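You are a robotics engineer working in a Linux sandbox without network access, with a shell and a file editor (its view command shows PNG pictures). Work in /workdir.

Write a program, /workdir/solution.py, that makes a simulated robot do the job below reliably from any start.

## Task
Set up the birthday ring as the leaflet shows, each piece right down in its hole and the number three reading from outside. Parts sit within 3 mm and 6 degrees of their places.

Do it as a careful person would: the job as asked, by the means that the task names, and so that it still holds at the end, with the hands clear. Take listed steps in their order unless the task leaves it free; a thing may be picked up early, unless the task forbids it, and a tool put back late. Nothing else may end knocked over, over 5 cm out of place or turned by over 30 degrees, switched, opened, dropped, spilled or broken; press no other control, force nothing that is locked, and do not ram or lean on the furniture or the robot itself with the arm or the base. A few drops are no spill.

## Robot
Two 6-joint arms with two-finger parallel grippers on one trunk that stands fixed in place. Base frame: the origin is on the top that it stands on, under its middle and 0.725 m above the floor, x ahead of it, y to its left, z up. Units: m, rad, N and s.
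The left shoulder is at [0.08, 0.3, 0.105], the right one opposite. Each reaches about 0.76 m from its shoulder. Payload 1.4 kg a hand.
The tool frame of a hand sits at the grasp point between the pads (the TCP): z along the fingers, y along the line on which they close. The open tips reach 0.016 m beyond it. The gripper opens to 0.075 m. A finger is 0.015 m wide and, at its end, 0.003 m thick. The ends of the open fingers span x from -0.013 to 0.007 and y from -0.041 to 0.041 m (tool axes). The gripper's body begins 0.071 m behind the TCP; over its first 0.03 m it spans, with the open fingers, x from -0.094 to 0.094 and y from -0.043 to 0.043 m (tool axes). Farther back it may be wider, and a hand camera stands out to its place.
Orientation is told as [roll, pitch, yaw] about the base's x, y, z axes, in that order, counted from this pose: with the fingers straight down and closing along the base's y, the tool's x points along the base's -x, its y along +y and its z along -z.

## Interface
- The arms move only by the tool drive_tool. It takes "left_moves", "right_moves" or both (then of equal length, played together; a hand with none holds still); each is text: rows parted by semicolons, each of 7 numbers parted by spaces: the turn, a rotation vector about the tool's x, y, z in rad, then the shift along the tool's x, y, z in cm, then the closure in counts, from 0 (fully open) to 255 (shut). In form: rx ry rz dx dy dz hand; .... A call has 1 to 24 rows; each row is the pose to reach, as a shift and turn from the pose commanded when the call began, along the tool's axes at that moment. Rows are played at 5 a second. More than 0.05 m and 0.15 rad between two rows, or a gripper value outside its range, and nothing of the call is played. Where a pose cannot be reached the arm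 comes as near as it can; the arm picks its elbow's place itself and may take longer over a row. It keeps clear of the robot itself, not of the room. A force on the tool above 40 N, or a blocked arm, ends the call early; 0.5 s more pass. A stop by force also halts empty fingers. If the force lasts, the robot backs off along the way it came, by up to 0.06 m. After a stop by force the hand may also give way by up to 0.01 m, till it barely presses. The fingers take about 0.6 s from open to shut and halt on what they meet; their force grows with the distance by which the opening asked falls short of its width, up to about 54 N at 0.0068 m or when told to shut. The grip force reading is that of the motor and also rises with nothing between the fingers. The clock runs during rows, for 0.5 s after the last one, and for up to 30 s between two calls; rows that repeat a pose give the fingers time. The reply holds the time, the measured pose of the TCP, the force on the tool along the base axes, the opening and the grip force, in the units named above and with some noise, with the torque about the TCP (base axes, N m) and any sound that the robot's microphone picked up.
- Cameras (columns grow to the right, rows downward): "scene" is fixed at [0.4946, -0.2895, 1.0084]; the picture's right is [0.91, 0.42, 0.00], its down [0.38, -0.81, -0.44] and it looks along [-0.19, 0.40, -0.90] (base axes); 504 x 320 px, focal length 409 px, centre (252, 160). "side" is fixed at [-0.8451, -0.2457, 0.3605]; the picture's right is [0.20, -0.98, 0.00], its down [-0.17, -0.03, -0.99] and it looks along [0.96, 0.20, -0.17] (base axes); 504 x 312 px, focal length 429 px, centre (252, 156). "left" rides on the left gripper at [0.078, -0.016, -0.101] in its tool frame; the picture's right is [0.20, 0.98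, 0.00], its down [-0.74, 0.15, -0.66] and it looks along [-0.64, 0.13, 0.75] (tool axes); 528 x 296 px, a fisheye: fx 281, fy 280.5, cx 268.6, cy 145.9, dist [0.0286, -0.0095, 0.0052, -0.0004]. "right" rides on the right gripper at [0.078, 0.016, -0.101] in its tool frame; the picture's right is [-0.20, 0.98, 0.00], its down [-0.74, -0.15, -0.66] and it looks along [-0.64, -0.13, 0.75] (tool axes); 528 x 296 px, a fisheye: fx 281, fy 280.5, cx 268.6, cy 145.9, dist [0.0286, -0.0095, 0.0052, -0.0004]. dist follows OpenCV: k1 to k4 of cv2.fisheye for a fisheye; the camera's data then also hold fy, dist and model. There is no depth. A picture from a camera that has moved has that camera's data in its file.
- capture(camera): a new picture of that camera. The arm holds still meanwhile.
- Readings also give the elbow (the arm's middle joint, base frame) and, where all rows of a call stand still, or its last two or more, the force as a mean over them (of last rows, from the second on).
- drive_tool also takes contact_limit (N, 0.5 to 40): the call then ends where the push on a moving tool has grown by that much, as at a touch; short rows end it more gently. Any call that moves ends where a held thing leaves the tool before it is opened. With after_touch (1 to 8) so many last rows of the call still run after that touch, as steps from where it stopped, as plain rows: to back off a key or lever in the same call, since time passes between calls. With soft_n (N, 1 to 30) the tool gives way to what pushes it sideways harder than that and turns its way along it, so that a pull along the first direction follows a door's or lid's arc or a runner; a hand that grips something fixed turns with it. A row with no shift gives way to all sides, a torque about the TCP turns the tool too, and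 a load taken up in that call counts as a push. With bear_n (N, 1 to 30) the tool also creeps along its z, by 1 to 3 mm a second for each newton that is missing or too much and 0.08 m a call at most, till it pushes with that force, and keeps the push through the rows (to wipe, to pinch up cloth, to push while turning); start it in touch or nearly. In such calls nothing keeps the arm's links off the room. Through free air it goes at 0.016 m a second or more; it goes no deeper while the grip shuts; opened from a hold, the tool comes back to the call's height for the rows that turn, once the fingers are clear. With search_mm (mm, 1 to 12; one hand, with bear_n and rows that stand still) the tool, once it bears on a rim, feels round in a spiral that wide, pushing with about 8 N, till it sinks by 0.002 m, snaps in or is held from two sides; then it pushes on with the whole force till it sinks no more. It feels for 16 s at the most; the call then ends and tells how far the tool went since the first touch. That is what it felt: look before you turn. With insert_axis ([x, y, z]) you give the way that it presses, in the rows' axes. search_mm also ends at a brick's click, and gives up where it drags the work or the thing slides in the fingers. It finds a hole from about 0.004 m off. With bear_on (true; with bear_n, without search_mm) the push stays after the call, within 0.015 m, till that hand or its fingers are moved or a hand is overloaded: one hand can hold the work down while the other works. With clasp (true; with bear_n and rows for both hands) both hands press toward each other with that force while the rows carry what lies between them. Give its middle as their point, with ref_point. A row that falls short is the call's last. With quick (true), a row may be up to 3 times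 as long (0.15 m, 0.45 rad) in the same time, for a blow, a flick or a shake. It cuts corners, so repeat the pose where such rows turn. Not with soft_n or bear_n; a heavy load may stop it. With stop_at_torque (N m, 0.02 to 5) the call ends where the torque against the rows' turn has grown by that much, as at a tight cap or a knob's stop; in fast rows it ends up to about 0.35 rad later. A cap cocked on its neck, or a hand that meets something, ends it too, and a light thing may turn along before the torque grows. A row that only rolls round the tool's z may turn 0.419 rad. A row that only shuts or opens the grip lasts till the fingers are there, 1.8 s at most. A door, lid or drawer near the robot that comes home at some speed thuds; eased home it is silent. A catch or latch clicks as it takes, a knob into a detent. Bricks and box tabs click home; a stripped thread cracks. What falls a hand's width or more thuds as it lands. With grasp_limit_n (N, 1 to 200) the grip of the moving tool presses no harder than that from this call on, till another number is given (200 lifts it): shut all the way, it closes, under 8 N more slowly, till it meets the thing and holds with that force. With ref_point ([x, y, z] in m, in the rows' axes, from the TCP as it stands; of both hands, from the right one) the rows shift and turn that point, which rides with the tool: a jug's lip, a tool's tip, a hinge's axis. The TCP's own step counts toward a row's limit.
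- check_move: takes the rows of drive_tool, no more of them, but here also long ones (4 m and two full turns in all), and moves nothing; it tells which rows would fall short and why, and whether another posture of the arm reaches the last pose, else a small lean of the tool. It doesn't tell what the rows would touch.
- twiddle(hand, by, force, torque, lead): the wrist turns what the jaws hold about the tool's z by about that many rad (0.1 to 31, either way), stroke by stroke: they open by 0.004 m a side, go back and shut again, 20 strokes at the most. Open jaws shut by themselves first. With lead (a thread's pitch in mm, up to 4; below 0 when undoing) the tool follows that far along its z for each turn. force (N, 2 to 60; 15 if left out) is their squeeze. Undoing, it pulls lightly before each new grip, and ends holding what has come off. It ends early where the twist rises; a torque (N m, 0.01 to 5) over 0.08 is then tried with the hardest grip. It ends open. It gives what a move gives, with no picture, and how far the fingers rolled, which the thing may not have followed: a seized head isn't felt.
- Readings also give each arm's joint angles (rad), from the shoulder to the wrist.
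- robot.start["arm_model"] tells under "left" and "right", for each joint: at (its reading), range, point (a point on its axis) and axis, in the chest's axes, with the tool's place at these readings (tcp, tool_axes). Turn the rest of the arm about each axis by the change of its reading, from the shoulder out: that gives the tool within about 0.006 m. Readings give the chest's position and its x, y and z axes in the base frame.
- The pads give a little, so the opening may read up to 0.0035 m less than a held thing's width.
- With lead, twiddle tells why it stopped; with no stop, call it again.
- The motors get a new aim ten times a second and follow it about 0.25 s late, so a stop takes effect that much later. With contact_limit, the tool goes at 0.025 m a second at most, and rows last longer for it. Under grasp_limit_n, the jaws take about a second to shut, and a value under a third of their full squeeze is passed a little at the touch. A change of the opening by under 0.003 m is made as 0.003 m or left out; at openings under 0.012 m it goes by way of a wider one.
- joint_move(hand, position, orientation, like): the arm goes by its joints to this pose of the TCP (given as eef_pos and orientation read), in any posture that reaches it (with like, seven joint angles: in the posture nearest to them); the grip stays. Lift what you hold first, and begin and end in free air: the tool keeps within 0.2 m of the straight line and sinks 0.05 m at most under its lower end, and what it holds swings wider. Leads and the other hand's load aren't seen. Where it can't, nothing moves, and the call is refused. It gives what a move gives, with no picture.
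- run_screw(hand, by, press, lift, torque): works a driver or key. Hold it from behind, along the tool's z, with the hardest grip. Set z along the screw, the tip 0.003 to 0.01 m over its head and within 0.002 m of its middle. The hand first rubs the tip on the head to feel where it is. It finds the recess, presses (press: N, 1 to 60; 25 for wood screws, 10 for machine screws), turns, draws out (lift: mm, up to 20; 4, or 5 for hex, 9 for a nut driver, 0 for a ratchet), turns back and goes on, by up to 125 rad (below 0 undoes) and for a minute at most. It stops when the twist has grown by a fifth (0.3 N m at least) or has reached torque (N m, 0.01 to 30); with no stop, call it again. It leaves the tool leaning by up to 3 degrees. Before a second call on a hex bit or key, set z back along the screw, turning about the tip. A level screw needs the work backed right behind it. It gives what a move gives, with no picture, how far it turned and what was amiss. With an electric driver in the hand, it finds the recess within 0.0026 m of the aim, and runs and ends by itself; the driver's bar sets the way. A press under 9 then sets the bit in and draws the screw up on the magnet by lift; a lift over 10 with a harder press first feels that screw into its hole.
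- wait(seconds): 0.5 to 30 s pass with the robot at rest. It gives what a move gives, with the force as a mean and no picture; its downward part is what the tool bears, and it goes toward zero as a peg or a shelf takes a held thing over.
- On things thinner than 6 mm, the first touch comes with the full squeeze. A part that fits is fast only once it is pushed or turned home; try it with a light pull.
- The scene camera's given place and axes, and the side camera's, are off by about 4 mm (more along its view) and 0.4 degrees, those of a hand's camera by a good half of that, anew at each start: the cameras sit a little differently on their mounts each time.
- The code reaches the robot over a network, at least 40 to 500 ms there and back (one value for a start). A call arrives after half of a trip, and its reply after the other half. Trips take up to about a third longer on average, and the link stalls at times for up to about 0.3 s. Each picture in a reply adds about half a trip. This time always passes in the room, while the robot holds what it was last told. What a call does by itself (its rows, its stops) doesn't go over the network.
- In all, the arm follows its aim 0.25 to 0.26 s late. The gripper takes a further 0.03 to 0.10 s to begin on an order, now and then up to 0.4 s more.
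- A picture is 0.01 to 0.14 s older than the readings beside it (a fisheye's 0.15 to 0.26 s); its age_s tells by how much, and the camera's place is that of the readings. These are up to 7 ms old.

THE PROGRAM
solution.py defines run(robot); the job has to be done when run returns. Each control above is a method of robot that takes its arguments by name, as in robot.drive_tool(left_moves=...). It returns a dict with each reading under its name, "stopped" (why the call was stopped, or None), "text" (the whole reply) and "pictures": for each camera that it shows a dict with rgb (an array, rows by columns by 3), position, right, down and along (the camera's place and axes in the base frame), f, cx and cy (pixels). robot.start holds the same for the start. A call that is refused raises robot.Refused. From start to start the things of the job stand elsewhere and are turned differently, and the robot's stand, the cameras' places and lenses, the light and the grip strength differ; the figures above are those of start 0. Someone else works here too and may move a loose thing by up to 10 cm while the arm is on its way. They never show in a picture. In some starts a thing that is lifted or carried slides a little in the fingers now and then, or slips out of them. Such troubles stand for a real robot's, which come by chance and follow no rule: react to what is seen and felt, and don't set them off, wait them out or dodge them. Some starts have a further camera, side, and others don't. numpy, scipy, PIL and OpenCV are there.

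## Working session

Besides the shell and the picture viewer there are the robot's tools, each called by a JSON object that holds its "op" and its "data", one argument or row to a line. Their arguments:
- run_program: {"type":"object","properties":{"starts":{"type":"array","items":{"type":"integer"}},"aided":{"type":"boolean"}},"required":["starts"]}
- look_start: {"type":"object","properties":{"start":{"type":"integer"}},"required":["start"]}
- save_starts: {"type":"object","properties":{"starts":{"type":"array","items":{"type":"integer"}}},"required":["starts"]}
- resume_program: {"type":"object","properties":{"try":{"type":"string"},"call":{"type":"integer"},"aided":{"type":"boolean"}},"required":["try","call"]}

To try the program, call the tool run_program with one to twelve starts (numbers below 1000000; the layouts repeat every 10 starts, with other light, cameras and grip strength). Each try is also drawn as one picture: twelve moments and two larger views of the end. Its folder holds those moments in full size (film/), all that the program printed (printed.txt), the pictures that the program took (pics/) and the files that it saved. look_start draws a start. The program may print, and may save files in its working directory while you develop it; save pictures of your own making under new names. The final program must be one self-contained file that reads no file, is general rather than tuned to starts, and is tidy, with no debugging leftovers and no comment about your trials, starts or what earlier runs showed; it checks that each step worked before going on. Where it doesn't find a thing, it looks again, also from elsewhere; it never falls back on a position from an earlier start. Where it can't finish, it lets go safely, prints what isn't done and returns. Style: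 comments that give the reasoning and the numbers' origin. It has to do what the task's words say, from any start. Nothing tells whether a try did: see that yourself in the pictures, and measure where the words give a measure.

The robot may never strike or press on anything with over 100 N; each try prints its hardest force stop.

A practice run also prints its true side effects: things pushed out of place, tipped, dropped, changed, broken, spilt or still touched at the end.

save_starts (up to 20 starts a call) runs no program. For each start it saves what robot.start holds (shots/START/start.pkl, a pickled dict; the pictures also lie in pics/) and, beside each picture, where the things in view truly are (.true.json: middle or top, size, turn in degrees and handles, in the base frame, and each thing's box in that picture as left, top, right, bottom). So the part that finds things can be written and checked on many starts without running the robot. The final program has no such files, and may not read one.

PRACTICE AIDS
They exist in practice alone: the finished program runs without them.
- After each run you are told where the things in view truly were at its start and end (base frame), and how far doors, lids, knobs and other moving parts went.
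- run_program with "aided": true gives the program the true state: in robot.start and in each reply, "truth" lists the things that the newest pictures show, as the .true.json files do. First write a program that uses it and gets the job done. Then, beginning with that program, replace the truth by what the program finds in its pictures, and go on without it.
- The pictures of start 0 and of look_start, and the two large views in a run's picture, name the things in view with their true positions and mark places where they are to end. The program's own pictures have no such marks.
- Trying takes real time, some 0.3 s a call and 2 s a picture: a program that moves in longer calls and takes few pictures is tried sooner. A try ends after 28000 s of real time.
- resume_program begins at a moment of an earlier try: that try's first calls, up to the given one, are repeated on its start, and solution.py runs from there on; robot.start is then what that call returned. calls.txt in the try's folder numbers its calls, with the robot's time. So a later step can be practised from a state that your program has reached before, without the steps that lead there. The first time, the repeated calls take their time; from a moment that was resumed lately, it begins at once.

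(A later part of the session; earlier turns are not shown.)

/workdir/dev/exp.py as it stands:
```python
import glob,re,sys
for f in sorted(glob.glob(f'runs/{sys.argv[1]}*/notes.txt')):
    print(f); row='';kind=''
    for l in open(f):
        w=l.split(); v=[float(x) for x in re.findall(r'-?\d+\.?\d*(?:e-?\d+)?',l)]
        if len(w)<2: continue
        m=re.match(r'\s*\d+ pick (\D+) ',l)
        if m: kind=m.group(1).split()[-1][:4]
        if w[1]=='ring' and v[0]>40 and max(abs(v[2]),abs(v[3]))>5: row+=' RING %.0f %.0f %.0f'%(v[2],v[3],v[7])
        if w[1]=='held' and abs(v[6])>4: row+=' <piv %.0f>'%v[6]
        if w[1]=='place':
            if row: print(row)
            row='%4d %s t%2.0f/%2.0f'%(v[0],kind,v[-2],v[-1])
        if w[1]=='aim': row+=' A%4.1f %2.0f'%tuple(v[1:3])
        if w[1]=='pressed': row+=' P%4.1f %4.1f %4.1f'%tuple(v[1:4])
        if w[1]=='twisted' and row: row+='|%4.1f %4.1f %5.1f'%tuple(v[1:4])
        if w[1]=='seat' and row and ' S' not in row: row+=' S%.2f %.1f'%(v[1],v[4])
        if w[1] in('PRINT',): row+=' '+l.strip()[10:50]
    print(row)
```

{"op": "run_program", "data": {
  "starts": [62,66,67,134]
}}

```text
start 62: the program ran to its end; ended at 1046 s after 601 calls; force stops 0; side effects: none; picture: runs/025_start62/film.png
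truly, at the start (base frame, m): birthday ring middle [0.257, 0.083, 0.01], turned -135.0 degrees; candle holder middle [0.461, 0.359, 0.02], turned -31.0 degrees; red birthday candle middle [0.474, 0.225, 0.051], turned -31.0 degrees; candle holder middle [0.433, 0.313, 0.02], turned -31.0 degrees; yellow birthday candle middle [0.529, 0.318, 0.051], turned -31.0 degrees; candle holder middle [0.405, 0.266, 0.02], turned -31.0 degrees; blue birthday candle middle [0.502, 0.272, 0.051], turned -31.0 degrees; wooden number three middle [0.108, -0.087, 0.043], turned -134.0 degrees; wooden fir tree middle [0.147, -0.047, 0.04], turned -134.0 degrees; wooden toadstool middle [0.071, -0.125, 0.037], turned -134.0 degrees; candle tray middle [0.467, 0.292, 0.009], turned -121.0 degrees; figure tray middle [0.109, -0.086, 0.009], turned -134.0 degrees; birthday ring leaflet middle [0.57, -0.084, 0.133], turned -130.0 degrees
truly, at the end (base frame, m): birthday ring middle [0.255, 0.085, 0.01], turned -134.0 degrees; candle holder middle [0.275, 0.168, 0.02], turned -75.0 degrees; red birthday candle middle [0.174, 0.061, 0.056], turned -142.0 degrees; candle holder middle [0.317, 0.026, 0.02], turned -87.0 degrees; yellow birthday candle middle [0.318, 0.026, 0.056], turned -88.0 degrees; candle holder middle [0.174, 0.061, 0.02], turned -111.0 degrees; blue birthday candle middle [0.275, 0.168, 0.056], turned -52.0 degrees; wooden number three middle [0.193, 0.142, 0.043], turned -132.0 degrees; wooden fir tree middle [0.236, 0.002, 0.04], turned -68.0 degrees; wooden toadstool middle [0.337, 0.109, 0.037], turned -63.0 degrees; figure tray middle [0.109, -0.087, 0.009], turned -134.0 degrees; candle tray middle [0.47, 0.294, 0.009], turned -120.0 degrees; birthday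 ring leaflet middle [0.57, -0.084, 0.133], turned -130.0 degrees
 1046 The birthday ring is set up.

start 66: the program ran to its end; ended at 1091 s after 696 calls; force stops 0; side effects: none; picture: runs/025_start66/film.png
truly, at the start (base frame, m): birthday ring middle [0.293, 0.098, 0.01], turned -140.0 degrees; candle holder middle [0.464, 0.347, 0.02], turned -36.0 degrees; red birthday candle middle [0.466, 0.212, 0.051], turned -36.0 degrees; candle holder middle [0.432, 0.303, 0.02], turned -36.0 degrees; yellow birthday candle middle [0.529, 0.3, 0.051], turned -36.0 degrees; candle holder middle [0.401, 0.259, 0.02], turned -36.0 degrees; blue birthday candle middle [0.498, 0.256, 0.051], turned -36.0 degrees; wooden number three middle [0.099, -0.089, 0.043], turned -138.0 degrees; wooden fir tree middle [0.14, -0.051, 0.04], turned -138.0 degrees; wooden toadstool middle [0.06, -0.124, 0.037], turned -138.0 degrees; candle tray middle [0.465, 0.279, 0.009], turned -126.0 degrees; figure tray middle [0.1, -0.087, 0.009], turned -138.0 degrees; birthday ring leaflet middle [0.563, -0.09, 0.133], turned -131.0 degrees
truly, at the end (base frame, m): birthday ring middle [0.294, 0.096, 0.01], turned -140.0 degrees; candle holder middle [0.323, 0.176, 0.02], turned -74.0 degrees; red birthday candle middle [0.21, 0.081, 0.056], turned -137.0 degrees; candle holder middle [0.349, 0.031, 0.02], turned -90.0 degrees; yellow birthday candle middle [0.349, 0.032, 0.056], turned -93.0 degrees; candle holder middle [0.21, 0.081, 0.02], turned -108.0 degrees; blue birthday candle middle [0.323, 0.176, 0.056], turned -66.0 degrees; wooden number three middle [0.238, 0.16, 0.043], turned -140.0 degrees; wooden fir tree middle [0.265, 0.016, 0.04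], turned -69.0 degrees; wooden toadstool middle [0.378, 0.111, 0.037], turned -60.0 degrees; candle tray middle [0.467, 0.282, 0.009], turned -125.0 degrees; figure tray middle [0.101, -0.089, 0.009], turned -138.0 degrees; birthday ring leaflet middle [0.563, -0.09, 0.133], turned -131.0 degrees
 1091 The birthday ring is set up.

start 67: the program ran to its end; ended at 623 s after 350 calls; force stops 8, the hardest at 182 N; side effects: party holder2 is still touched; picture: runs/025_start67/film.png
truly, at the start (base frame, m): birthday ring middle [0.332, 0.14, 0.01], turned -140.0 degrees; candle holder middle [0.523, 0.4, 0.02], turned -47.0 degrees; red birthday candle middle [0.498, 0.268, 0.051], turned -47.0 degrees; candle holder middle [0.483, 0.363, 0.02], turned -47.0 degrees; yellow birthday candle middle [0.577, 0.341, 0.051], turned -47.0 degrees; candle holder middle [0.444, 0.326, 0.02], turned -47.0 degrees; blue birthday candle middle [0.538, 0.304, 0.051], turned -47.0 degrees; wooden number three middle [0.122, -0.074, 0.043], turned -144.0 degrees; wooden fir tree middle [0.167, -0.041, 0.04], turned -144.0 degrees; wooden toadstool middle [0.08, -0.104, 0.037], turned -144.0 degrees; birthday ring leaflet middle [0.508, -0.179, 0.133], turned -137.0 degrees; candle tray middle [0.511, 0.334, 0.009], turned -137.0 degrees; figure tray middle [0.124, -0.073, 0.009], turned -144.0 degrees
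truly, at the end (base frame, m): birthday ring middle [0.368, 0.134, 0.01], turned -138.0 degrees; candle holder middle [0.523, 0.4, 0.02], turned -47.0 degrees; red birthday candle middle [0.498, 0.268, 0.051], turned -47.0 degrees; candle holder middle [0.483, 0.363, 0.02], turned -47.0 degrees; yellow birthday candle middle [0.577, 0.341, 0.051], turned -47.0 degrees; candle holder middle [0.362, 0.137, 0.059], turned -54.0 degrees; blue birthday candle middle [0.538, 0.304, 0.051], turned -47.0 degrees; wooden number three middle [0.122, -0.074, 0.043], turned -144.0 degrees; wooden fir tree middle [0.167, -0.041, 0.04], turned -144.0 degrees; wooden toadstool middle [0.08, -0.104, 0.037], turned -144.0 degrees; candle tray middle [0.511, 0.334, 0.009], turned -137.0 degrees; birthday ring leaflet middle [0.508, -0.179, 0.133], turned -137.0 degrees; figure tray middle [0.124, -0.073, 0.009], turned -144.0 degrees
  220 Trouble: the arm was stopped: stopped in row 10 (left hand): the force on the tool passed its limit at 52 N (the readings are from after the stop); the commanded pose is now the measured one
  479 Trouble: the arm was stopped: stopped in row 4 (left hand): the force on the tool passed its limit at 51 N (the readings are from after the stop); the commanded pose is now the measured one
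  499 Trouble: the hole is not where it was
  520 Trouble: the hole is not where it was
  541 Trouble: the hole is not where it was
  562 Trouble: the hole is not where it was
  562 Giving up: 6 attempts have failed
  572 Trouble: the arm was stopped: stopped in row 11 (left hand): the force on the tool passed its limit at 148 N (the readings are from after the stop); the commanded pose is now the measured one
  581 Trouble: the arm was stopped: stopped in row 8 (left hand): the force on the tool passed its limit at 180 N (the readings are from after the stop); the commanded pose is now the measured one
  591 Trouble: the arm was stopped: stopped in row 9 (left hand): the force on the tool passed its limit at 182 N (the readings are from after the stop); the commanded pose is now the measured one
  604 Trouble: the arm was stopped: stopped in row 8 (left hand): the force on the tool passed its limit at 180 N (the readings are from after the stop); the commanded pose is now the measured one
  614 Trouble: the arm was stopped: stopped in row 9 (left hand): the force on the tool passed its limit at 138 N (the readings are from after the stop); the commanded pose is now the measured one
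  623 Trouble: the arm was stopped: stopped in row 9 (left hand): the force on the tool passed its limit at 149 N (the readings are from after the stop); the commanded pose is now the measured one
  623 Giving up: 6 attempts have failed
  623 Not done (hole 0 is the front one): candle holder in hole 1, candle holder in hole 3, candle holder in hole 5, fir tree in hole 2, toadstool in hole 4, number three in hole 0, red candle in hole 1, yellow candle in hole 3, blue candle in hole 5

start 134: the program ran to its end; ended at 541 s after 335 calls; force stops 11, the hardest at 58 N; side effects: party holder1 is still touched; picture: runs/025_start134/film.png
truly, at the start (base frame, m): birthday ring middle [0.276, -0.212, 0.01], turned -90.0 degrees; candle holder middle [0.23, 0.15, 0.02], turned 1.0 degrees; red birthday candle middle [0.313, 0.044, 0.051], turned 1.0 degrees; candle holder middle [0.232, 0.096, 0.02], turned 1.0 degrees; yellow birthday candle middle [0.31, 0.152, 0.051], turned 1.0 degrees; candle holder middle [0.233, 0.042, 0.02], turned 1.0 degrees; blue birthday candle middle [0.311, 0.098, 0.051], turned 1.0 degrees; wooden number three middle [0.289, -0.443, 0.043], turned -87.0 degrees; wooden fir tree middle [0.286, -0.387, 0.04], turned -87.0 degrees; wooden toadstool middle [0.292, -0.495, 0.037], turned -87.0 degrees; figure tray middle [0.289, -0.441, 0.009], turned -87.0 degrees; birthday ring leaflet middle [0.607, -0.171, 0.133], turned -91.0 degrees; candle tray middle [0.272, 0.097, 0.009], turned -89.0 degrees
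truly, at the end (base frame, m): birthday ring middle [0.302, -0.198, 0.01], turned -91.0 degrees; candle holder middle [0.23, 0.15, 0.02], turned 1.0 degrees; red birthday candle middle [0.313, 0.044, 0.051], turned 1.0 degrees; candle holder middle [0.296, -0.204, 0.047], turned -111.0 degrees; yellow birthday candle middle [0.31, 0.152, 0.051], turned 1.0 degrees; candle holder middle [0.258, -0.271, 0.02], turned -80.0 degrees; blue birthday candle middle [0.312, 0.098, 0.051], turned 1.0 degrees; wooden number three middle [0.289, -0.443, 0.043], turned -87.0 degrees; wooden fir tree middle [0.286, -0.387, 0.04], turned -87.0 degrees; wooden toadstool middle [0.292, -0.495, 0.037], turned -87.0 degrees; figure tray middle [0.289, -0.441, 0.009], turned -87.0 degrees; candle tray middle [0.272, 0.097, 0.009], turned -89.0 degrees; birthday ring leaflet middle [0.607, -0.171, 0.133], turned -91.0 degrees
e arm was stopped: stopped in row 6 (right hand): the force on the tool passed its limit at 50 N (the readings are from after the stop); the commanded pose is now the measured one
  230 Trouble: the hole is not where it was
  360 Trouble: the arm was stopped: stopped in row 4 (right hand): the force on the tool passed its limit at 49 N (the readings are from after the stop); the commanded pose is now the measured one
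  401 Trouble: the arm was stopped: stopped in row 4 (right hand): the force on the tool passed its limit at 48 N (the readings are from after the stop); the commanded pose is now the measured one
  429 Trouble: the arm was stopped: stopped in row 4 (right hand): the force on the tool passed its limit at 58 N (the readings are from after the stop); the commanded pose is now the measured one
  460 Trouble: the arm was stopped: stopped in row 4 (right hand): the force on the tool passed its limit at 58 N (the readings are from after the stop); the commanded pose is now the measured one
  460 Giving up: 6 attempts have failed
  472 Trouble: the arm was stopped: stopped in row 4 (right hand): the force on the tool passed its limit at 57 N (the readings are from after the stop); the commanded pose is now the measured one
  486 Trouble: the arm was stopped: stopped in row 4 (right hand): the force on the tool passed its limit at 58 N (the readings are from after the stop); the commanded pose is now the measured one
  499 Trouble: the arm was stopped: stopped in row 3 (right hand): the force on the tool passed its limit at 52 N (the readings are from after the stop); the commanded pose is now the measured one
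  513 Trouble: the arm was stopped: stopped in row 3 (right hand): the force on the tool passed its limit at 56 N (the readings are from after the stop); the commanded pose is now the measured one
  527 Trouble: the arm was stopped: stopped in row 4 (right hand): the force on the tool passed its limit at 55 N (the readings are from after the stop); the commanded pose is now the measured one
  541 Trouble: the arm was stopped: stopped in row 4 (right hand): the force on the tool passed its limit at 56 N (the readings are from after the stop); the commanded pose is now the measured one
  541 Giving up: 6 attempts have failed
  541 Not done (hole 0 is the front one): candle holder in hole 3, candle holder in hole 5, fir tree in hole 2, toadstool in hole 4, number three in hole 0, red candle in hole 1, yellow candle in hole 3, blue candle in hole 5
```

```bash
cd /workdir && python3 dev/exp.py 025 | cut -c1-200; grep -v " alt " runs/025_start67/notes.txt | sed -n '/^   5[0-9] place/,$p' | cut -c1-130 | head -150
```

```text
runs/025_start134/notes.txt
  58 hold t14/ 1 A-2.8  0 P-1.4 -0.8 -2.8|-2.1  0.4  -4.6|-2.7 -1.0  -9.1|-2.1  0.2 -15.9 S0.61 0.5
 117 hold t14/26 A-2.8  0 P 1.2 -0.9 -0.2| 3.2  0.6  -0.2| 3.5 -0.9   0.3| 8.1  1.0  -5.2| 8.7  1.7  -1.1 <piv 25>
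 155 hold t38/25 A-2.8  0 P-1.7  0.6  0.4|-7.8  1.4  -1.0|-10.2  0.3  -1.2|-15.8  1.1  -1.3|-11.5  0.5   0.9 <piv 29>
 192 hold t68/55 P-2.5 -1.8  0.4|-5.1 -2.6  -4.0 Trouble: the arm was stopped: stopped in
 223 hold t70/57 Trouble: the hole is not where it was
 240 hold t71/58 P 0.7  1.5 -0.3|-3.3 -2.3  -1.7|-4.0 -0.0   3.6
 274 hold t72/59 P 1.4 -2.2 -0.3|-10.3 -12.8   5.4|-10.2 -8.7  10.4 RING -9 -1 -6
 306 hold t72/59 P-0.9 -0.7  1.1|-5.1  1.0  -0.1|-7.0  0.7   4.8
 338 hold t72/59 P 1.1  1.0 -0.9| 1.5  0.7  -6.8 Trouble: the arm was stopped: stopped in <piv -30>
 370 hold t41/28 <piv 31> P 1.7  0.6 -0.9| 0.1  1.0  -4.8 Trouble: the arm was stopped: stopped in
 410 hold t72/59 P 2.8 -0.5 -1.6| 2.2  0.0  -6.1 Trouble: the arm was stopped: stopped in
 438 hold t72/59 P 2.1  0.2 -1.2| 1.6 -0.4  -6.2 Trouble: the arm was stopped: stopped in Giving up: 6 attempts have failed
 465 hold t71/58 Trouble: the arm was stopped: stopped in
 482 hold t71/58 Trouble: the arm was stopped: stopped in
 496 hold t71/58 Trouble: the arm was stopped: stopped in
 510 hold t71/58 Trouble: the arm was stopped: stopped in
 523 hold t71/58 Trouble: the arm was stopped: stopped in
 537 hold t71/58 Trouble: the arm was stopped: stopped in Giving up: 6 attempts have failed Not done (hole 0 is the front one): cand
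runs/025_start62/notes.txt
  63 hold t15/ 2 A-2.8  0 P-3.1  1.1  0.7|-3.1  0.6   0.6|-2.6  0.3   0.5|-0.5  1.2  -2.7| 1.2 -0.0   0.4
 105 hold t11/24 A-2.2  2 P 0.6  1.8  0.3| 2.2  1.4  -0.1| 2.0  0.4   0.3| 7.5  0.6  -6.4| 7.6 -0.1  -3.3 <piv 19>
 144 hold t30/17 P 1.3 -0.9 -0.5|-0.7  0.5  -4.6|-1.6 -0.6 -10.1|-1.9  1.3 -15.1 S0.58 -0.2
 202 hold t14/28 A-2.2  0 P-0.5  0.3  0.2| 1.9 -0.7   0.6| 2.1  1.0   0.8| 4.8  0.8  -6.3| 4.0  1.0  -8.6 S0.77 7.5| 5.4  0.2  -2.8 <piv 9>
 246 hold t23/10 A-2.2  2 P-0.1  1.6 -3.7|-0.2  1.4  -4.2|-1.4  2.4 -12.7|-1.5  1.8 -15.4 S0.65 0.5
 305 hold t14/27 A-2.8  0 P-0.5 -0.4  0.4| 1.6  0.7   0.0| 1.8 -0.3   0.1| 5.7  0.2  -6.2| 3.0  1.2 -11.1 S0.71 8.0| 4.8  0.4  -3.3 <piv 10>
 347 hold t24/11 A-2.8  0 P-1.7 -0.1  0.2|-0.6  0.0  -4.8|-1.8  1.2 -11.9|-1.5  1.5 -15.2 S0.67 0.2
 407 tree t13/26 A-2.2  0 P-2.4  0.4  1.1|-1.0 -0.2   1.2| 1.5 -0.4  -3.2| 1.0  0.4  -8.9| 0.8 -0.3 -13.9 S0.95 0.5
 469 toad t12/25 A-2.2  0 P-1.0  0.4  0.4| 2.3  1.0   0.7| 2.4  0.7  -2.4| 1.8  1.8  -8.9| 0.6  0.5 -12.1 S0.88 3.3
 545 thre t14/27 A-2.2  2 P-1.2  0.9  0.1|-1.2  0.7   0.1|-1.0  0.7   0.1| 2.4  1.0  -4.2| 0.4  0.4  -1.2 RING 2 -5 0
 594 thre t17/30 A-2.8  0 P-2.2 -0.0  1.3|-0.6  0.1   1.1| 0.2  0.1   1.2| 6.1  0.2  -7.1| 5.7 -1.0  -4.0 RING 2 -6 0 <piv 11>
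 643 thre t28/15 P 1.3  0.7 -0.8|-0.4  0.7  -1.5|-2.9  0.1  -4.1|-2.7  0.5  -9.5|-4.0  0.8 -14.5 S0.89 -0.2
 725 cand t14/ 2 A-2.8  0 P-3.0 -0.0  0.5|-3.8 -0.4  -0.0|-3.3 -0.0  -0.5|-3.8  0.1  -3.3|-1.8 -0.0  -0.5
 763 cand t15/28 A-2.2  0 P-2.5  0.5  0.0|-2.7  0.3  -0.2|-1.9 -0.6  -1.2|-0.4  0.6  -1.7| 0.9  1.8   1.7
 800 cand t15/ 2 P 0.9 -0.4 -3.0| 0.1  0.7  -5.9| 0.1  1.0 -10.7| 1.2  0.9 -24.4 S0.96 -1.2
 864 cand t14/28 A-2.2  2 P-2.4  1.4 -1.9|-2.4  1.3  -3.6|-0.1  1.3  -7.5|-0.9  0.4 -22.2 S0.97 1.0
 924 cand t14/27 A-2.8  0 P-3.5 -0.5 -0.6|-3.6  0.6  -1.3|-2.9  0.2  -3.3|-1.0 -0.3  -3.0| 1.2 -0.4   1.6
 962 cand t15/ 2 A-2.2  2 P-3.6  1.6  0.5|-4.3  1.9  -0.3|-4.0  0.7  -0.4|-4.0  3.3  -3.7|-3.5  2.7   0.2
1000 cand t16/29 P 0.9  0.0 -2.9|-0.2  0.0  -3.2| 2.0  0.2  -8.7| 0.3 -0.2 -24.5 S1.00 -0.2  The birthday ring is set up.
runs/025_start66/notes.txt
  55 hold t14/28 A-2.2  2 P-1.3  2.5  0.3| 1.1  1.9   0.1| 1.5  0.7   0.8| 6.7  0.5  -6.1| 6.2  1.2  -1.8 <piv 16>
  91 hold t31/18 A-2.2  0 P-0.3 -1.0 -3.2|-0.4 -1.5  -5.2|-1.5 -1.1 -10.6|-1.0 -0.5 -15.3 S0.74 -0.0
 148 hold t14/27 A-2.8  0 P-3.3  0.7  1.1|-2.9  0.8   0.8|-1.0 -0.7   0.5| 3.8  0.8  -7.3| 2.9  0.2 -10.4 S0.82 4.9
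 204 hold t16/29 A-2.2  2 P-2.6  2.4  0.4|-1.0  2.2   0.3| 0.1  0.7   0.1| 2.8  2.3  -2.3|-1.0  4.4   0.9 <piv 6>
 241 hold t22/ 9 A-2.8  0 P-2.4 -0.4  0.3|-3.1  0.5  -0.1|-3.0 -0.2   0.1|-3.0  0.2  -4.2|-2.2 -1.4  -0.1
 276 hold t24/11 P 0.4 -0.6 -2.3| 0.1 -0.6  -4.3| 0.1 -1.1 -10.9|-0.0 -0.2 -15.2 S0.76 0.4
 330 tree t15/28 A-2.2  2 P-0.9  3.7  1.5| 1.1  3.3   1.3| 1.7  0.7   1.8| 4.9  3.5  -1.2| 3.5  3.5   1.6 <piv 11>
 366 tree t27/14 A-2.8  0 P-2.6 -1.8  0.9|-3.2 -1.5   0.6|-3.4 -0.2   0.6|-3.4 -2.1  -2.1|-4.5 -2.0   0.6
 402 tree t26/13 P 3.0 -2.1  0.4| 0.2 -0.1  -3.0|-0.5 -0.3  -2.9|-0.7 -0.4  -8.1|-0.2  0.8 -14.5 S0.94 0.5
 464 toad t13/26 A-2.8  0 P-2.9  1.8 -0.2|-1.3  1.7  -0.2| 1.2 -0.1  -0.0| 7.3  1.4  -3.1| 7.7  0.2  -0.0 <piv 12>
 499 toad t25/12 A-2.2  2 P-1.2  0.7 -0.6|-1.2  0.6  -1.0|-0.9 -1.1  -4.4|-1.7  0.6 -10.7|-1.3 -0.1 -15.6 S0.73 -0.0
 562 thre t14/27 A-2.2  2 <piv -6> P-1.7  1.0  0.5|-3.7  0.3   0.2|-1.8  0.5  -0.3|-3.3 -0.3  -3.5|-1.9  1.1  -0.3
 609 thre t 8/21 A-2.2  2 P-2.1  2.3  0.2|-3.4  2.0  -0.3|-2.0  1.8  -0.5|-3.6  0.8  -4.4|-3.0  3.4  -0.3
 654 thre t 9/ 4 P 1.4  0.1 -3.1| 0.4  0.2  -3.8| 0.7  0.7 -10.8| 0.7  1.6 -14.9 S0.83 -0.5
 726 cand t15/ 2 A-2.8  0 P-2.2 -1.4 -0.4|-3.0 -1.2  -0.7|-3.2  0.1  -1.3|-3.3 -2.6  -3.7|-1.4 -3.2  -0.2
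 761 cand t15/28 A-2.2  0 P-2.7  0.9  0.2|-2.8  0.7  -0.5|-2.3 -0.3  -2.2|-1.4  1.0  -3.3| 0.2  2.2   0.1
 797 cand t16/ 3 P 0.9 -1.3 -2.4|-1.3 -0.2  -5.0| 0.3  0.3 -10.4| 0.2 -0.1 -24.6 S0.94 -1.5
 850 cand t14/27 A-2.2  0 P-2.5  1.1  0.0|-2.5  0.9   0.3|-1.9  0.2   0.1|-1.1  1.7  -2.1| 0.2  2.7   1.9
 886 cand t15/28 A-2.2  0 P-2.6 -0.1  0.5|-2.3  1.0   0.4|-2.0 -0.8  -0.2|-0.7  0.0  -1.9| 0.2  1.1   1.9
 920 cand t16/29 P 1.0 -0.6 -2.6| 0.3  1.1  -6.0| 2.7  1.3  -8.4|-0.1  1.7 -25.1 S0.95 0.1
 975 cand t15/28 A-2.2  2 P-3.3  2.1 -0.0|-3.3  2.3  -0.7|-2.6  2.0  -1.2| 3.7  3.5  -2.5| 0.2  5.4   0.0
1012 cand t16/29 A-2.8  0 P-3.1  2.2  0.7|-2.9  2.4   0.6|-2.0  0.3  -0.5| 1.6  2.3  -2.2|-0.6  2.3   1.4
1048 cand t19/32 P 1.1  0.1 -2.7|-1.1  1.8  -4.6| 1.5  1.2 -10.1|-0.5  1.1 -24.2 S1.00 -1.2  The birthday ring is set up.
runs/025_start67/notes.txt
  55 hold t15/28 A-2.2  2 P 1.5  1.8 -0.3| 2.4  1.1  -0.3| 0.9  0.0   0.2| 8.0  0.1  -5.2| 6.6 -0.6  -1.6 <piv 26>
  94 hold t40/27 A-2.8  0 P-2.0  0.5  0.4|-11.8  0.6  -1.7|-8.3 -0.6  -2.7|-9.9  0.8  -5.7|-8.6  1.7  -3.3 <piv 22>
 132 hold t64/50 P 1.8 -0.4 -3.7|-6.6 -1.5  -4.0 RING -9 -3 0
 163 hold t64/51 P-3.1  2.2  1.6|-10.7  4.7   1.1|-4.6  0.9  -1.6 <piv 8>
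 195 hold t73/60 P 1.1 -0.4 -2.3|-4.5  2.5  -3.7 Trouble: the arm was stopped: stopped in RING -5 -4 0
 231 hold t75/62 P-0.1 -1.0 -2.1|-6.0  0.3  -3.2
 268 hold t76/63 P 0.4 -0.8 -1.9|-5.9  2.1  -3.6
 301 hold t76/63 P 0.7 -0.5 -2.3|-5.7  2.3  -3.5
 335 hold t77/64 P-1.6  2.1  1.6|-8.6  5.5   1.8|-4.2  0.1   1.7
 370 hold t78/65 P 1.3 -0.7 -2.1|-4.4  5.0  -2.1|-1.6 -0.7   0.3
 409 hold t79/66 P-2.0  2.1  1.3|-7.2  8.9  -0.4|-6.5  6.0   3.2
 447 hold t80/67 Trouble: the arm was stopped: stopped in
 490 hold t81/68 Trouble: the hole is not where it was
 511 hold t81/68 Trouble: the hole is not where it was
 532 hold t81/68 Trouble: the hole is not where it was
 553 hold t81/68 Trouble: the hole is not where it was Giving up: 6 attempts have failed
 569 hold t81/68 Trouble: the arm was stopped: stopped in
 579 hold t81/68 Trouble: the arm was stopped: stopped in
 588 hold t81/68 Trouble: the arm was stopped: stopped in
 602 hold t81/68 Trouble: the arm was stopped: stopped in
 611 hold t81/68 Trouble: the arm was stopped: stopped in
 620 hold t81/68 Trouble: the arm was stopped: stopped in Giving up: 6 attempts have failed Not done (hole 0 is the front one): cand
   55 place plan 0.0 [ 0.  -0.3 14.6 27.6]
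   60 aim [-2.2  1.5  0. ]
   62 pic 10 hover call 35
   62 held 0.84 [ 0.3  0.1 -0.1] [ 0.3 -0.4 -0. ] 15.1
   62 mouth 0.94 1.0 [-0.5 -0.2 -0.1] foot [-3.8  1.  18.8]
   67 pic 11 hover call 38
   67 mouth 0.92 1.0 [-0.2 -0.3  0.1] foot [-1.8  0.9  4.7]
   70 steer 2 [-0.5 -0.1  0.2]
   71  pressed [ 1.5  1.8 -0.3]
   74  twisted [ 2.4  1.1 -0.3] [ 0.8 -0.4  7.4]
   78  twisted [0.9 0.  0.2] [ 2.3 -0.5  2.9]
   81  twisted [ 8.   0.1 -5.2] [-2.2  1.2  6.6]
   85  twisted [ 6.6 -0.6 -1.6] [ 2.7 -2.3  2.3]
   94 pic 12 view_ring call 52
   94 ring 0.95 [-0.7 -0.4 -0. ] [-0.3 -0.2 -0.1]
   94 held 0.93 [-11.1  -0.1   4.4] [-0.  26.3  0.3] 14.8
   94 place plan 0.0 [  0.  179.9  40.4  27.4]
   98 aim [-2.8  0.   0. ]
  101 pic 13 hover call 56
  101 held 0.92 [-0.5 -0.   0. ] [-0.   1.   0.1] 14.8
  101 mouth 0.95 1.0 [ 0.8  0.2 -0. ] foot [-0.8  1.1 18.5]
  105 pic 14 hover call 59
  105 mouth 0.91 1.0 [-0.2  0.2  0.1] foot [-4.   0.2  5.6]
  107 steer 1 [-0.2 -0.   0.7]
  108  pressed [-2.   0.5  0.4]
  112  twisted [-11.8   0.6  -1.7] [-2.9  3.2  7.2]
  115  twisted [-8.3 -0.6 -2.7] [ 3.7 -2.7  1. ]
  118  twisted [-9.9  0.8 -5.7] [ 2.8 -1.4  2.3]
  122  twisted [-8.6  1.7 -3.3] [ 2.5 -1.6  2.2]
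  132 pic 15 view_ring call 72
  132 ring 0.94 [ 0.5 -0.3 -0.2] [-0.2 -0.3 -0.4]
  132 held 0.84 [-12.8  -0.3   3.4] [ 0.2 22.1 -0.3] 14.8
  132 place plan 3959.0348 [-20.  179.7  63.5  50.5]
  140 pic 16 hover call 76
  140 held 0.84 [ 0.3 -0.   0. ] [-0.3 -0.2 -0.1] 14.8
  140 mouth 0.93 1.0 [ 1.2  1.3 -0.3] foot [ 2.9  0.1 16.6]
  144 pic 17 hover call 79
  144 mouth 0.84 1.0 [-0.2  0.8  0.2] foot [-0.2 -0.7  5.5]
  149 steer 4 [-0.1 -0.3  0.5]
  150  pressed [ 1.8 -0.4 -3.7]
  154  twisted [-6.6 -1.5 -4. ] [ 4.6 -0.8 -0.3]
  163 pic 18 view_ring call 91
  163 ring 0.95 [-8.7 -2.6  0.5] [-0.4 -0.4  0.1]
  163 held 0.79 [-0.9 -0.   0. ] [ 0.2  0.4 -0.1] 14.8
  163 place plan 4089.7114 [ 20.  179.5  63.7  50.7]
  172 pic 19 hover call 95
  172 held 0.83 [-0.1 -0.1 -0. ] [-0.2  0.4 -0.1] 14.8
  172 mouth 0.91 1.0 [ 0.7  1.7 -0.5] foot [ 3.3  1.  16.9]
  176 pic 20 hover call 98
  176 mouth 0.9 1.0 [0.2 0.1 0.3] foot [1.3 1.7 4.9]
  178 steer 1 [-0.4 -0.1  0.6]
  179  pressed [-3.1  2.2  1.6]
  183  twisted [-10.7   4.7   1.1] [-3.4  4.9  4.3]
  186  twisted [-4.6  0.9 -1.6] [-1.   2.1 -1.9]
  195 pic 21 view_ring call 108
  195 ring 0.93 [-4.3 -3.8  0. ] [-0.2 -0.5  1.1]
  195 held 0.7 [-5.5  0.1  0.6] [0.8 8.5 0. ] 14.8
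  195 place plan 11923.5847 [ 40.  179.5  72.6  59.6]
  204 pic 22 hover call 112
  204 held 0.65 [0.8 0.2 0.4] [ 0.5  0.6 -0.1] 14.8
  204 mouth 0.85 1.0 [ 0.2  0.3 -0.1] foot [ 2.6 -2.1 16.7]
  209 pic 23 hover call 115
  209 mouth 0.77 1.0 [-0.1 -1.1  0.1] foot [0.8 0.6 6.1]
  212 steer 3 [-0.3  0.1  0.3]
  214  pressed [ 1.1 -0.4 -2.3]
  217  twisted [-4.5  2.5 -3.7] [-0.9  4.   1.1]
  220 PRINT Trouble: the arm was stopped: stopped in row 10 (left hand): the force on the tool passed its limit at 52 N (the readi
  231 pic 24 view_ring call 127
  231 ring 0.94 [-5.2 -3.5  0. ] [-0.2 -0.4  0.3]
  231 held 0.84 [-0.9 -0.2  0. ] [-0.8  1.3 -0.1] 14.8
  231 place plan 14620.1858 [ 40.  179.4  74.6  61.6]
  240 pic 25 hover call 131
  240 held 0.59 [1.9 0.1 0.8] [-0.5  0.5 -0. ] 14.8
  240 mouth 0.84 1.0 [ 0.6  0.5 -0.1] foot [ 2.4 -5.8 15.6]
  244 pic 26 hover call 134
  244 mouth 0.73 1.0 [-0.1  0.1 -0.5] foot [0.7 0.4 6.3]
  253 steer 8 [ 0.2 -0.3 -0.2]
  254  pressed [-0.1 -1.  -2.1]
  258  twisted [-6.   0.3 -3.2] [-1.   4.7  1.7]
  268 pic 27 view_ring call 150
  268 ring 0.95 [-3.3 -4.3  0.8] [-0.2 -0.4 -0.9]
  268 held 0.83 [-1.2 -0.1 -0.3] [0.2 0.5 0.1] 14.8
  268 place plan 16383.6171 [ 40.  179.5  75.6  62.6]
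  278 pic 28 hover call 154
  278 held 0.74 [0.6 0.  0.2] [-0.1  0.4 -0.1] 14.8
  278 mouth 0.8 1.0 [ 0.6  0.8 -0.3] foot [ 4.5 -6.1 16. ]
  282 pic 29 hover call 157
  282 mouth 0.69 1.0 [-0.8 -0.8  0.2] foot [-0.9  0.7  6.1]
  285 steer 3 [0.2 0.  0.1]
  287  pressed [ 0.4 -0.8 -1.9]
  290  twisted [-5.9  2.1 -3.6] [-1.3  4.4  1.4]
  301 pic 30 view_ring call 168
  301 ring 0.95 [-1.8 -3.7  0.2] [-0.2 -0.5 -0.8]
  301 held 0.86 [-0.9 -0.  -0.2] [0.2 0.2 0.1] 14.8
  301 place plan 17344.0614 [ 40.  179.4  76.2  63.2]
  310 pic 31 hover call 172
  310 held 0.66 [0.4 0.  0.1] [-0.1  0.3 -0.2] 14.8
  310 mouth 0.83 1.0 [0.4 0.2 0. ] foot [ 4.  -8.1 14.7]
  315 pic 32 hover call 175
  315 mouth 0.7 1.0 [-0.6 -0.8 -0.1] foot [-0.5 -1.9  6.4]
  319 steer 4 [ 0.3 -0.   0.7]
  321  pressed [ 0.7 -0.5 -2.3]
  324  twisted [-5.7  2.3 -3.5] [-0.4  2.9 -1.1]
  335 pic 33 view_ring call 187
  335 ring 0.95 [-2.8 -3.7  0.3] [-0.3 -0.5  0.3]
  335 held 0.88 [-1.  -0.1 -0. ] [0.1 0.7 0.1] 14.8
  335 place plan 19040.2478 [ 40.  179.3  77.2  64.2]
  344 pic 34 hover call 191
  344 held 0.68 [-0.1  0.1 -0.1] [ 0.1 -0.  -0.1] 14.8
  344 mouth 0.76 1.0 [ 0.8  0.6 -0.1] foot [ 4.5 -5.3 15.8]
  349 pic 35 hover call 194
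  349 mouth 0.56 1.0 [0.3 0.9 0.1] foot [0.6 1.3 4.9]
  351 steer 2 [ 0.3 -0.1 -0.4]
  353  pressed [-1.6  2.1  1.6]
  356  twisted [-8.6  5.5  1.8] [-2.   4.7  4. ]
  359  twisted [-4.2  0.1  1.7] [-2.1  3.7  3.1]
  370 pic 36 view_ring call 205
  370 ring 0.95 [-1.9 -2.   0.1] [-0.4 -0.4 -0.6]
  370 held 0.89 [-0.5 -0.  -0. ] [0.1 0.8 0. ] 14.8
  370 place plan 20131.7039 [ 40.  179.3  78.   65. ]
  379 pic 37 hover call 209
  379 held 0.8 [-0.  -0.  -0.1] [-0.1  0.   0.1] 14.8
  379 mouth 0.77 1.0 [ 0.1  0.8 -0.2] foot [ 6.2 -6.1 15.4]
  384 pic 38 hover call 212
  384 mouth 0.51 1.0 [-0.6  0.9  0.3] foot [1.1 1.3 6.3]
  390 steer 6 [-0.1 -0.4 -0.9]
  392  pressed [ 1.3 -0.7 -2.1]
  395  twisted [-4.4  5.  -2.1] [-1.2  4.4  6.1]
  398  twisted [-1.6 -0.7  0.3] [0.2 5.2 1.1]
  409 pic 39 view_ring call 227
  409 ring 0.96 [-3.6 -4.3  0.1] [-0.3 -0.4 -0.2]
  409 held 0.91 [-0.7  0.1  0.1] [0.2 1.2 0. ] 14.8
  409 place plan 22117.4609 [ 40.  179.4  79.2  66.2]
  418 pic 40 hover call 231
  418 held 0.8 [0.4 0.1 0.2] [0.  0.6 0. ] 14.8
  418 mouth 0.66 1.0 [1.1 0.9 0.1] foot [ 3.2 -6.1 14.7]
  423 pic 41 hover call 234
  423 mouth 0.65 1.0 [-1.7  3.   0.1] foot [-1.1  1.1  4.8]
  428 steer 5 [ 0.  -0.1  0.3]
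  430  pressed [-2.   2.1  1.3]
  433  twisted [-7.2  8.9 -0.4] [-6.1  7.2 17.6]
  436  twisted [-6.5  6.   3.2] [1.7 2.8 1.6]
  447 pic 42 view_ring call 248
  447 ring 0.96 [ 4.  -2.6  0.5] [-0.8 -0.6  0.3]
  447 held 0.86 [-0.4 -0.1 -0.1] [-0.1  0.2  0. ] 14.8
  447 place plan 23666.1406 [ 40.  179.5  80.   67. ]
  456 pic 43 hover call 252
  456 held 0.68 [1.  0.2 0.7] [-0.2  0.8 -0.1] 14.8
  456 mouth 0.68 1.0 [ 0.6  0.8 -0.1] foot [ 4.3 -8.4 14.8]
  461 pic 44 hover call 255
```

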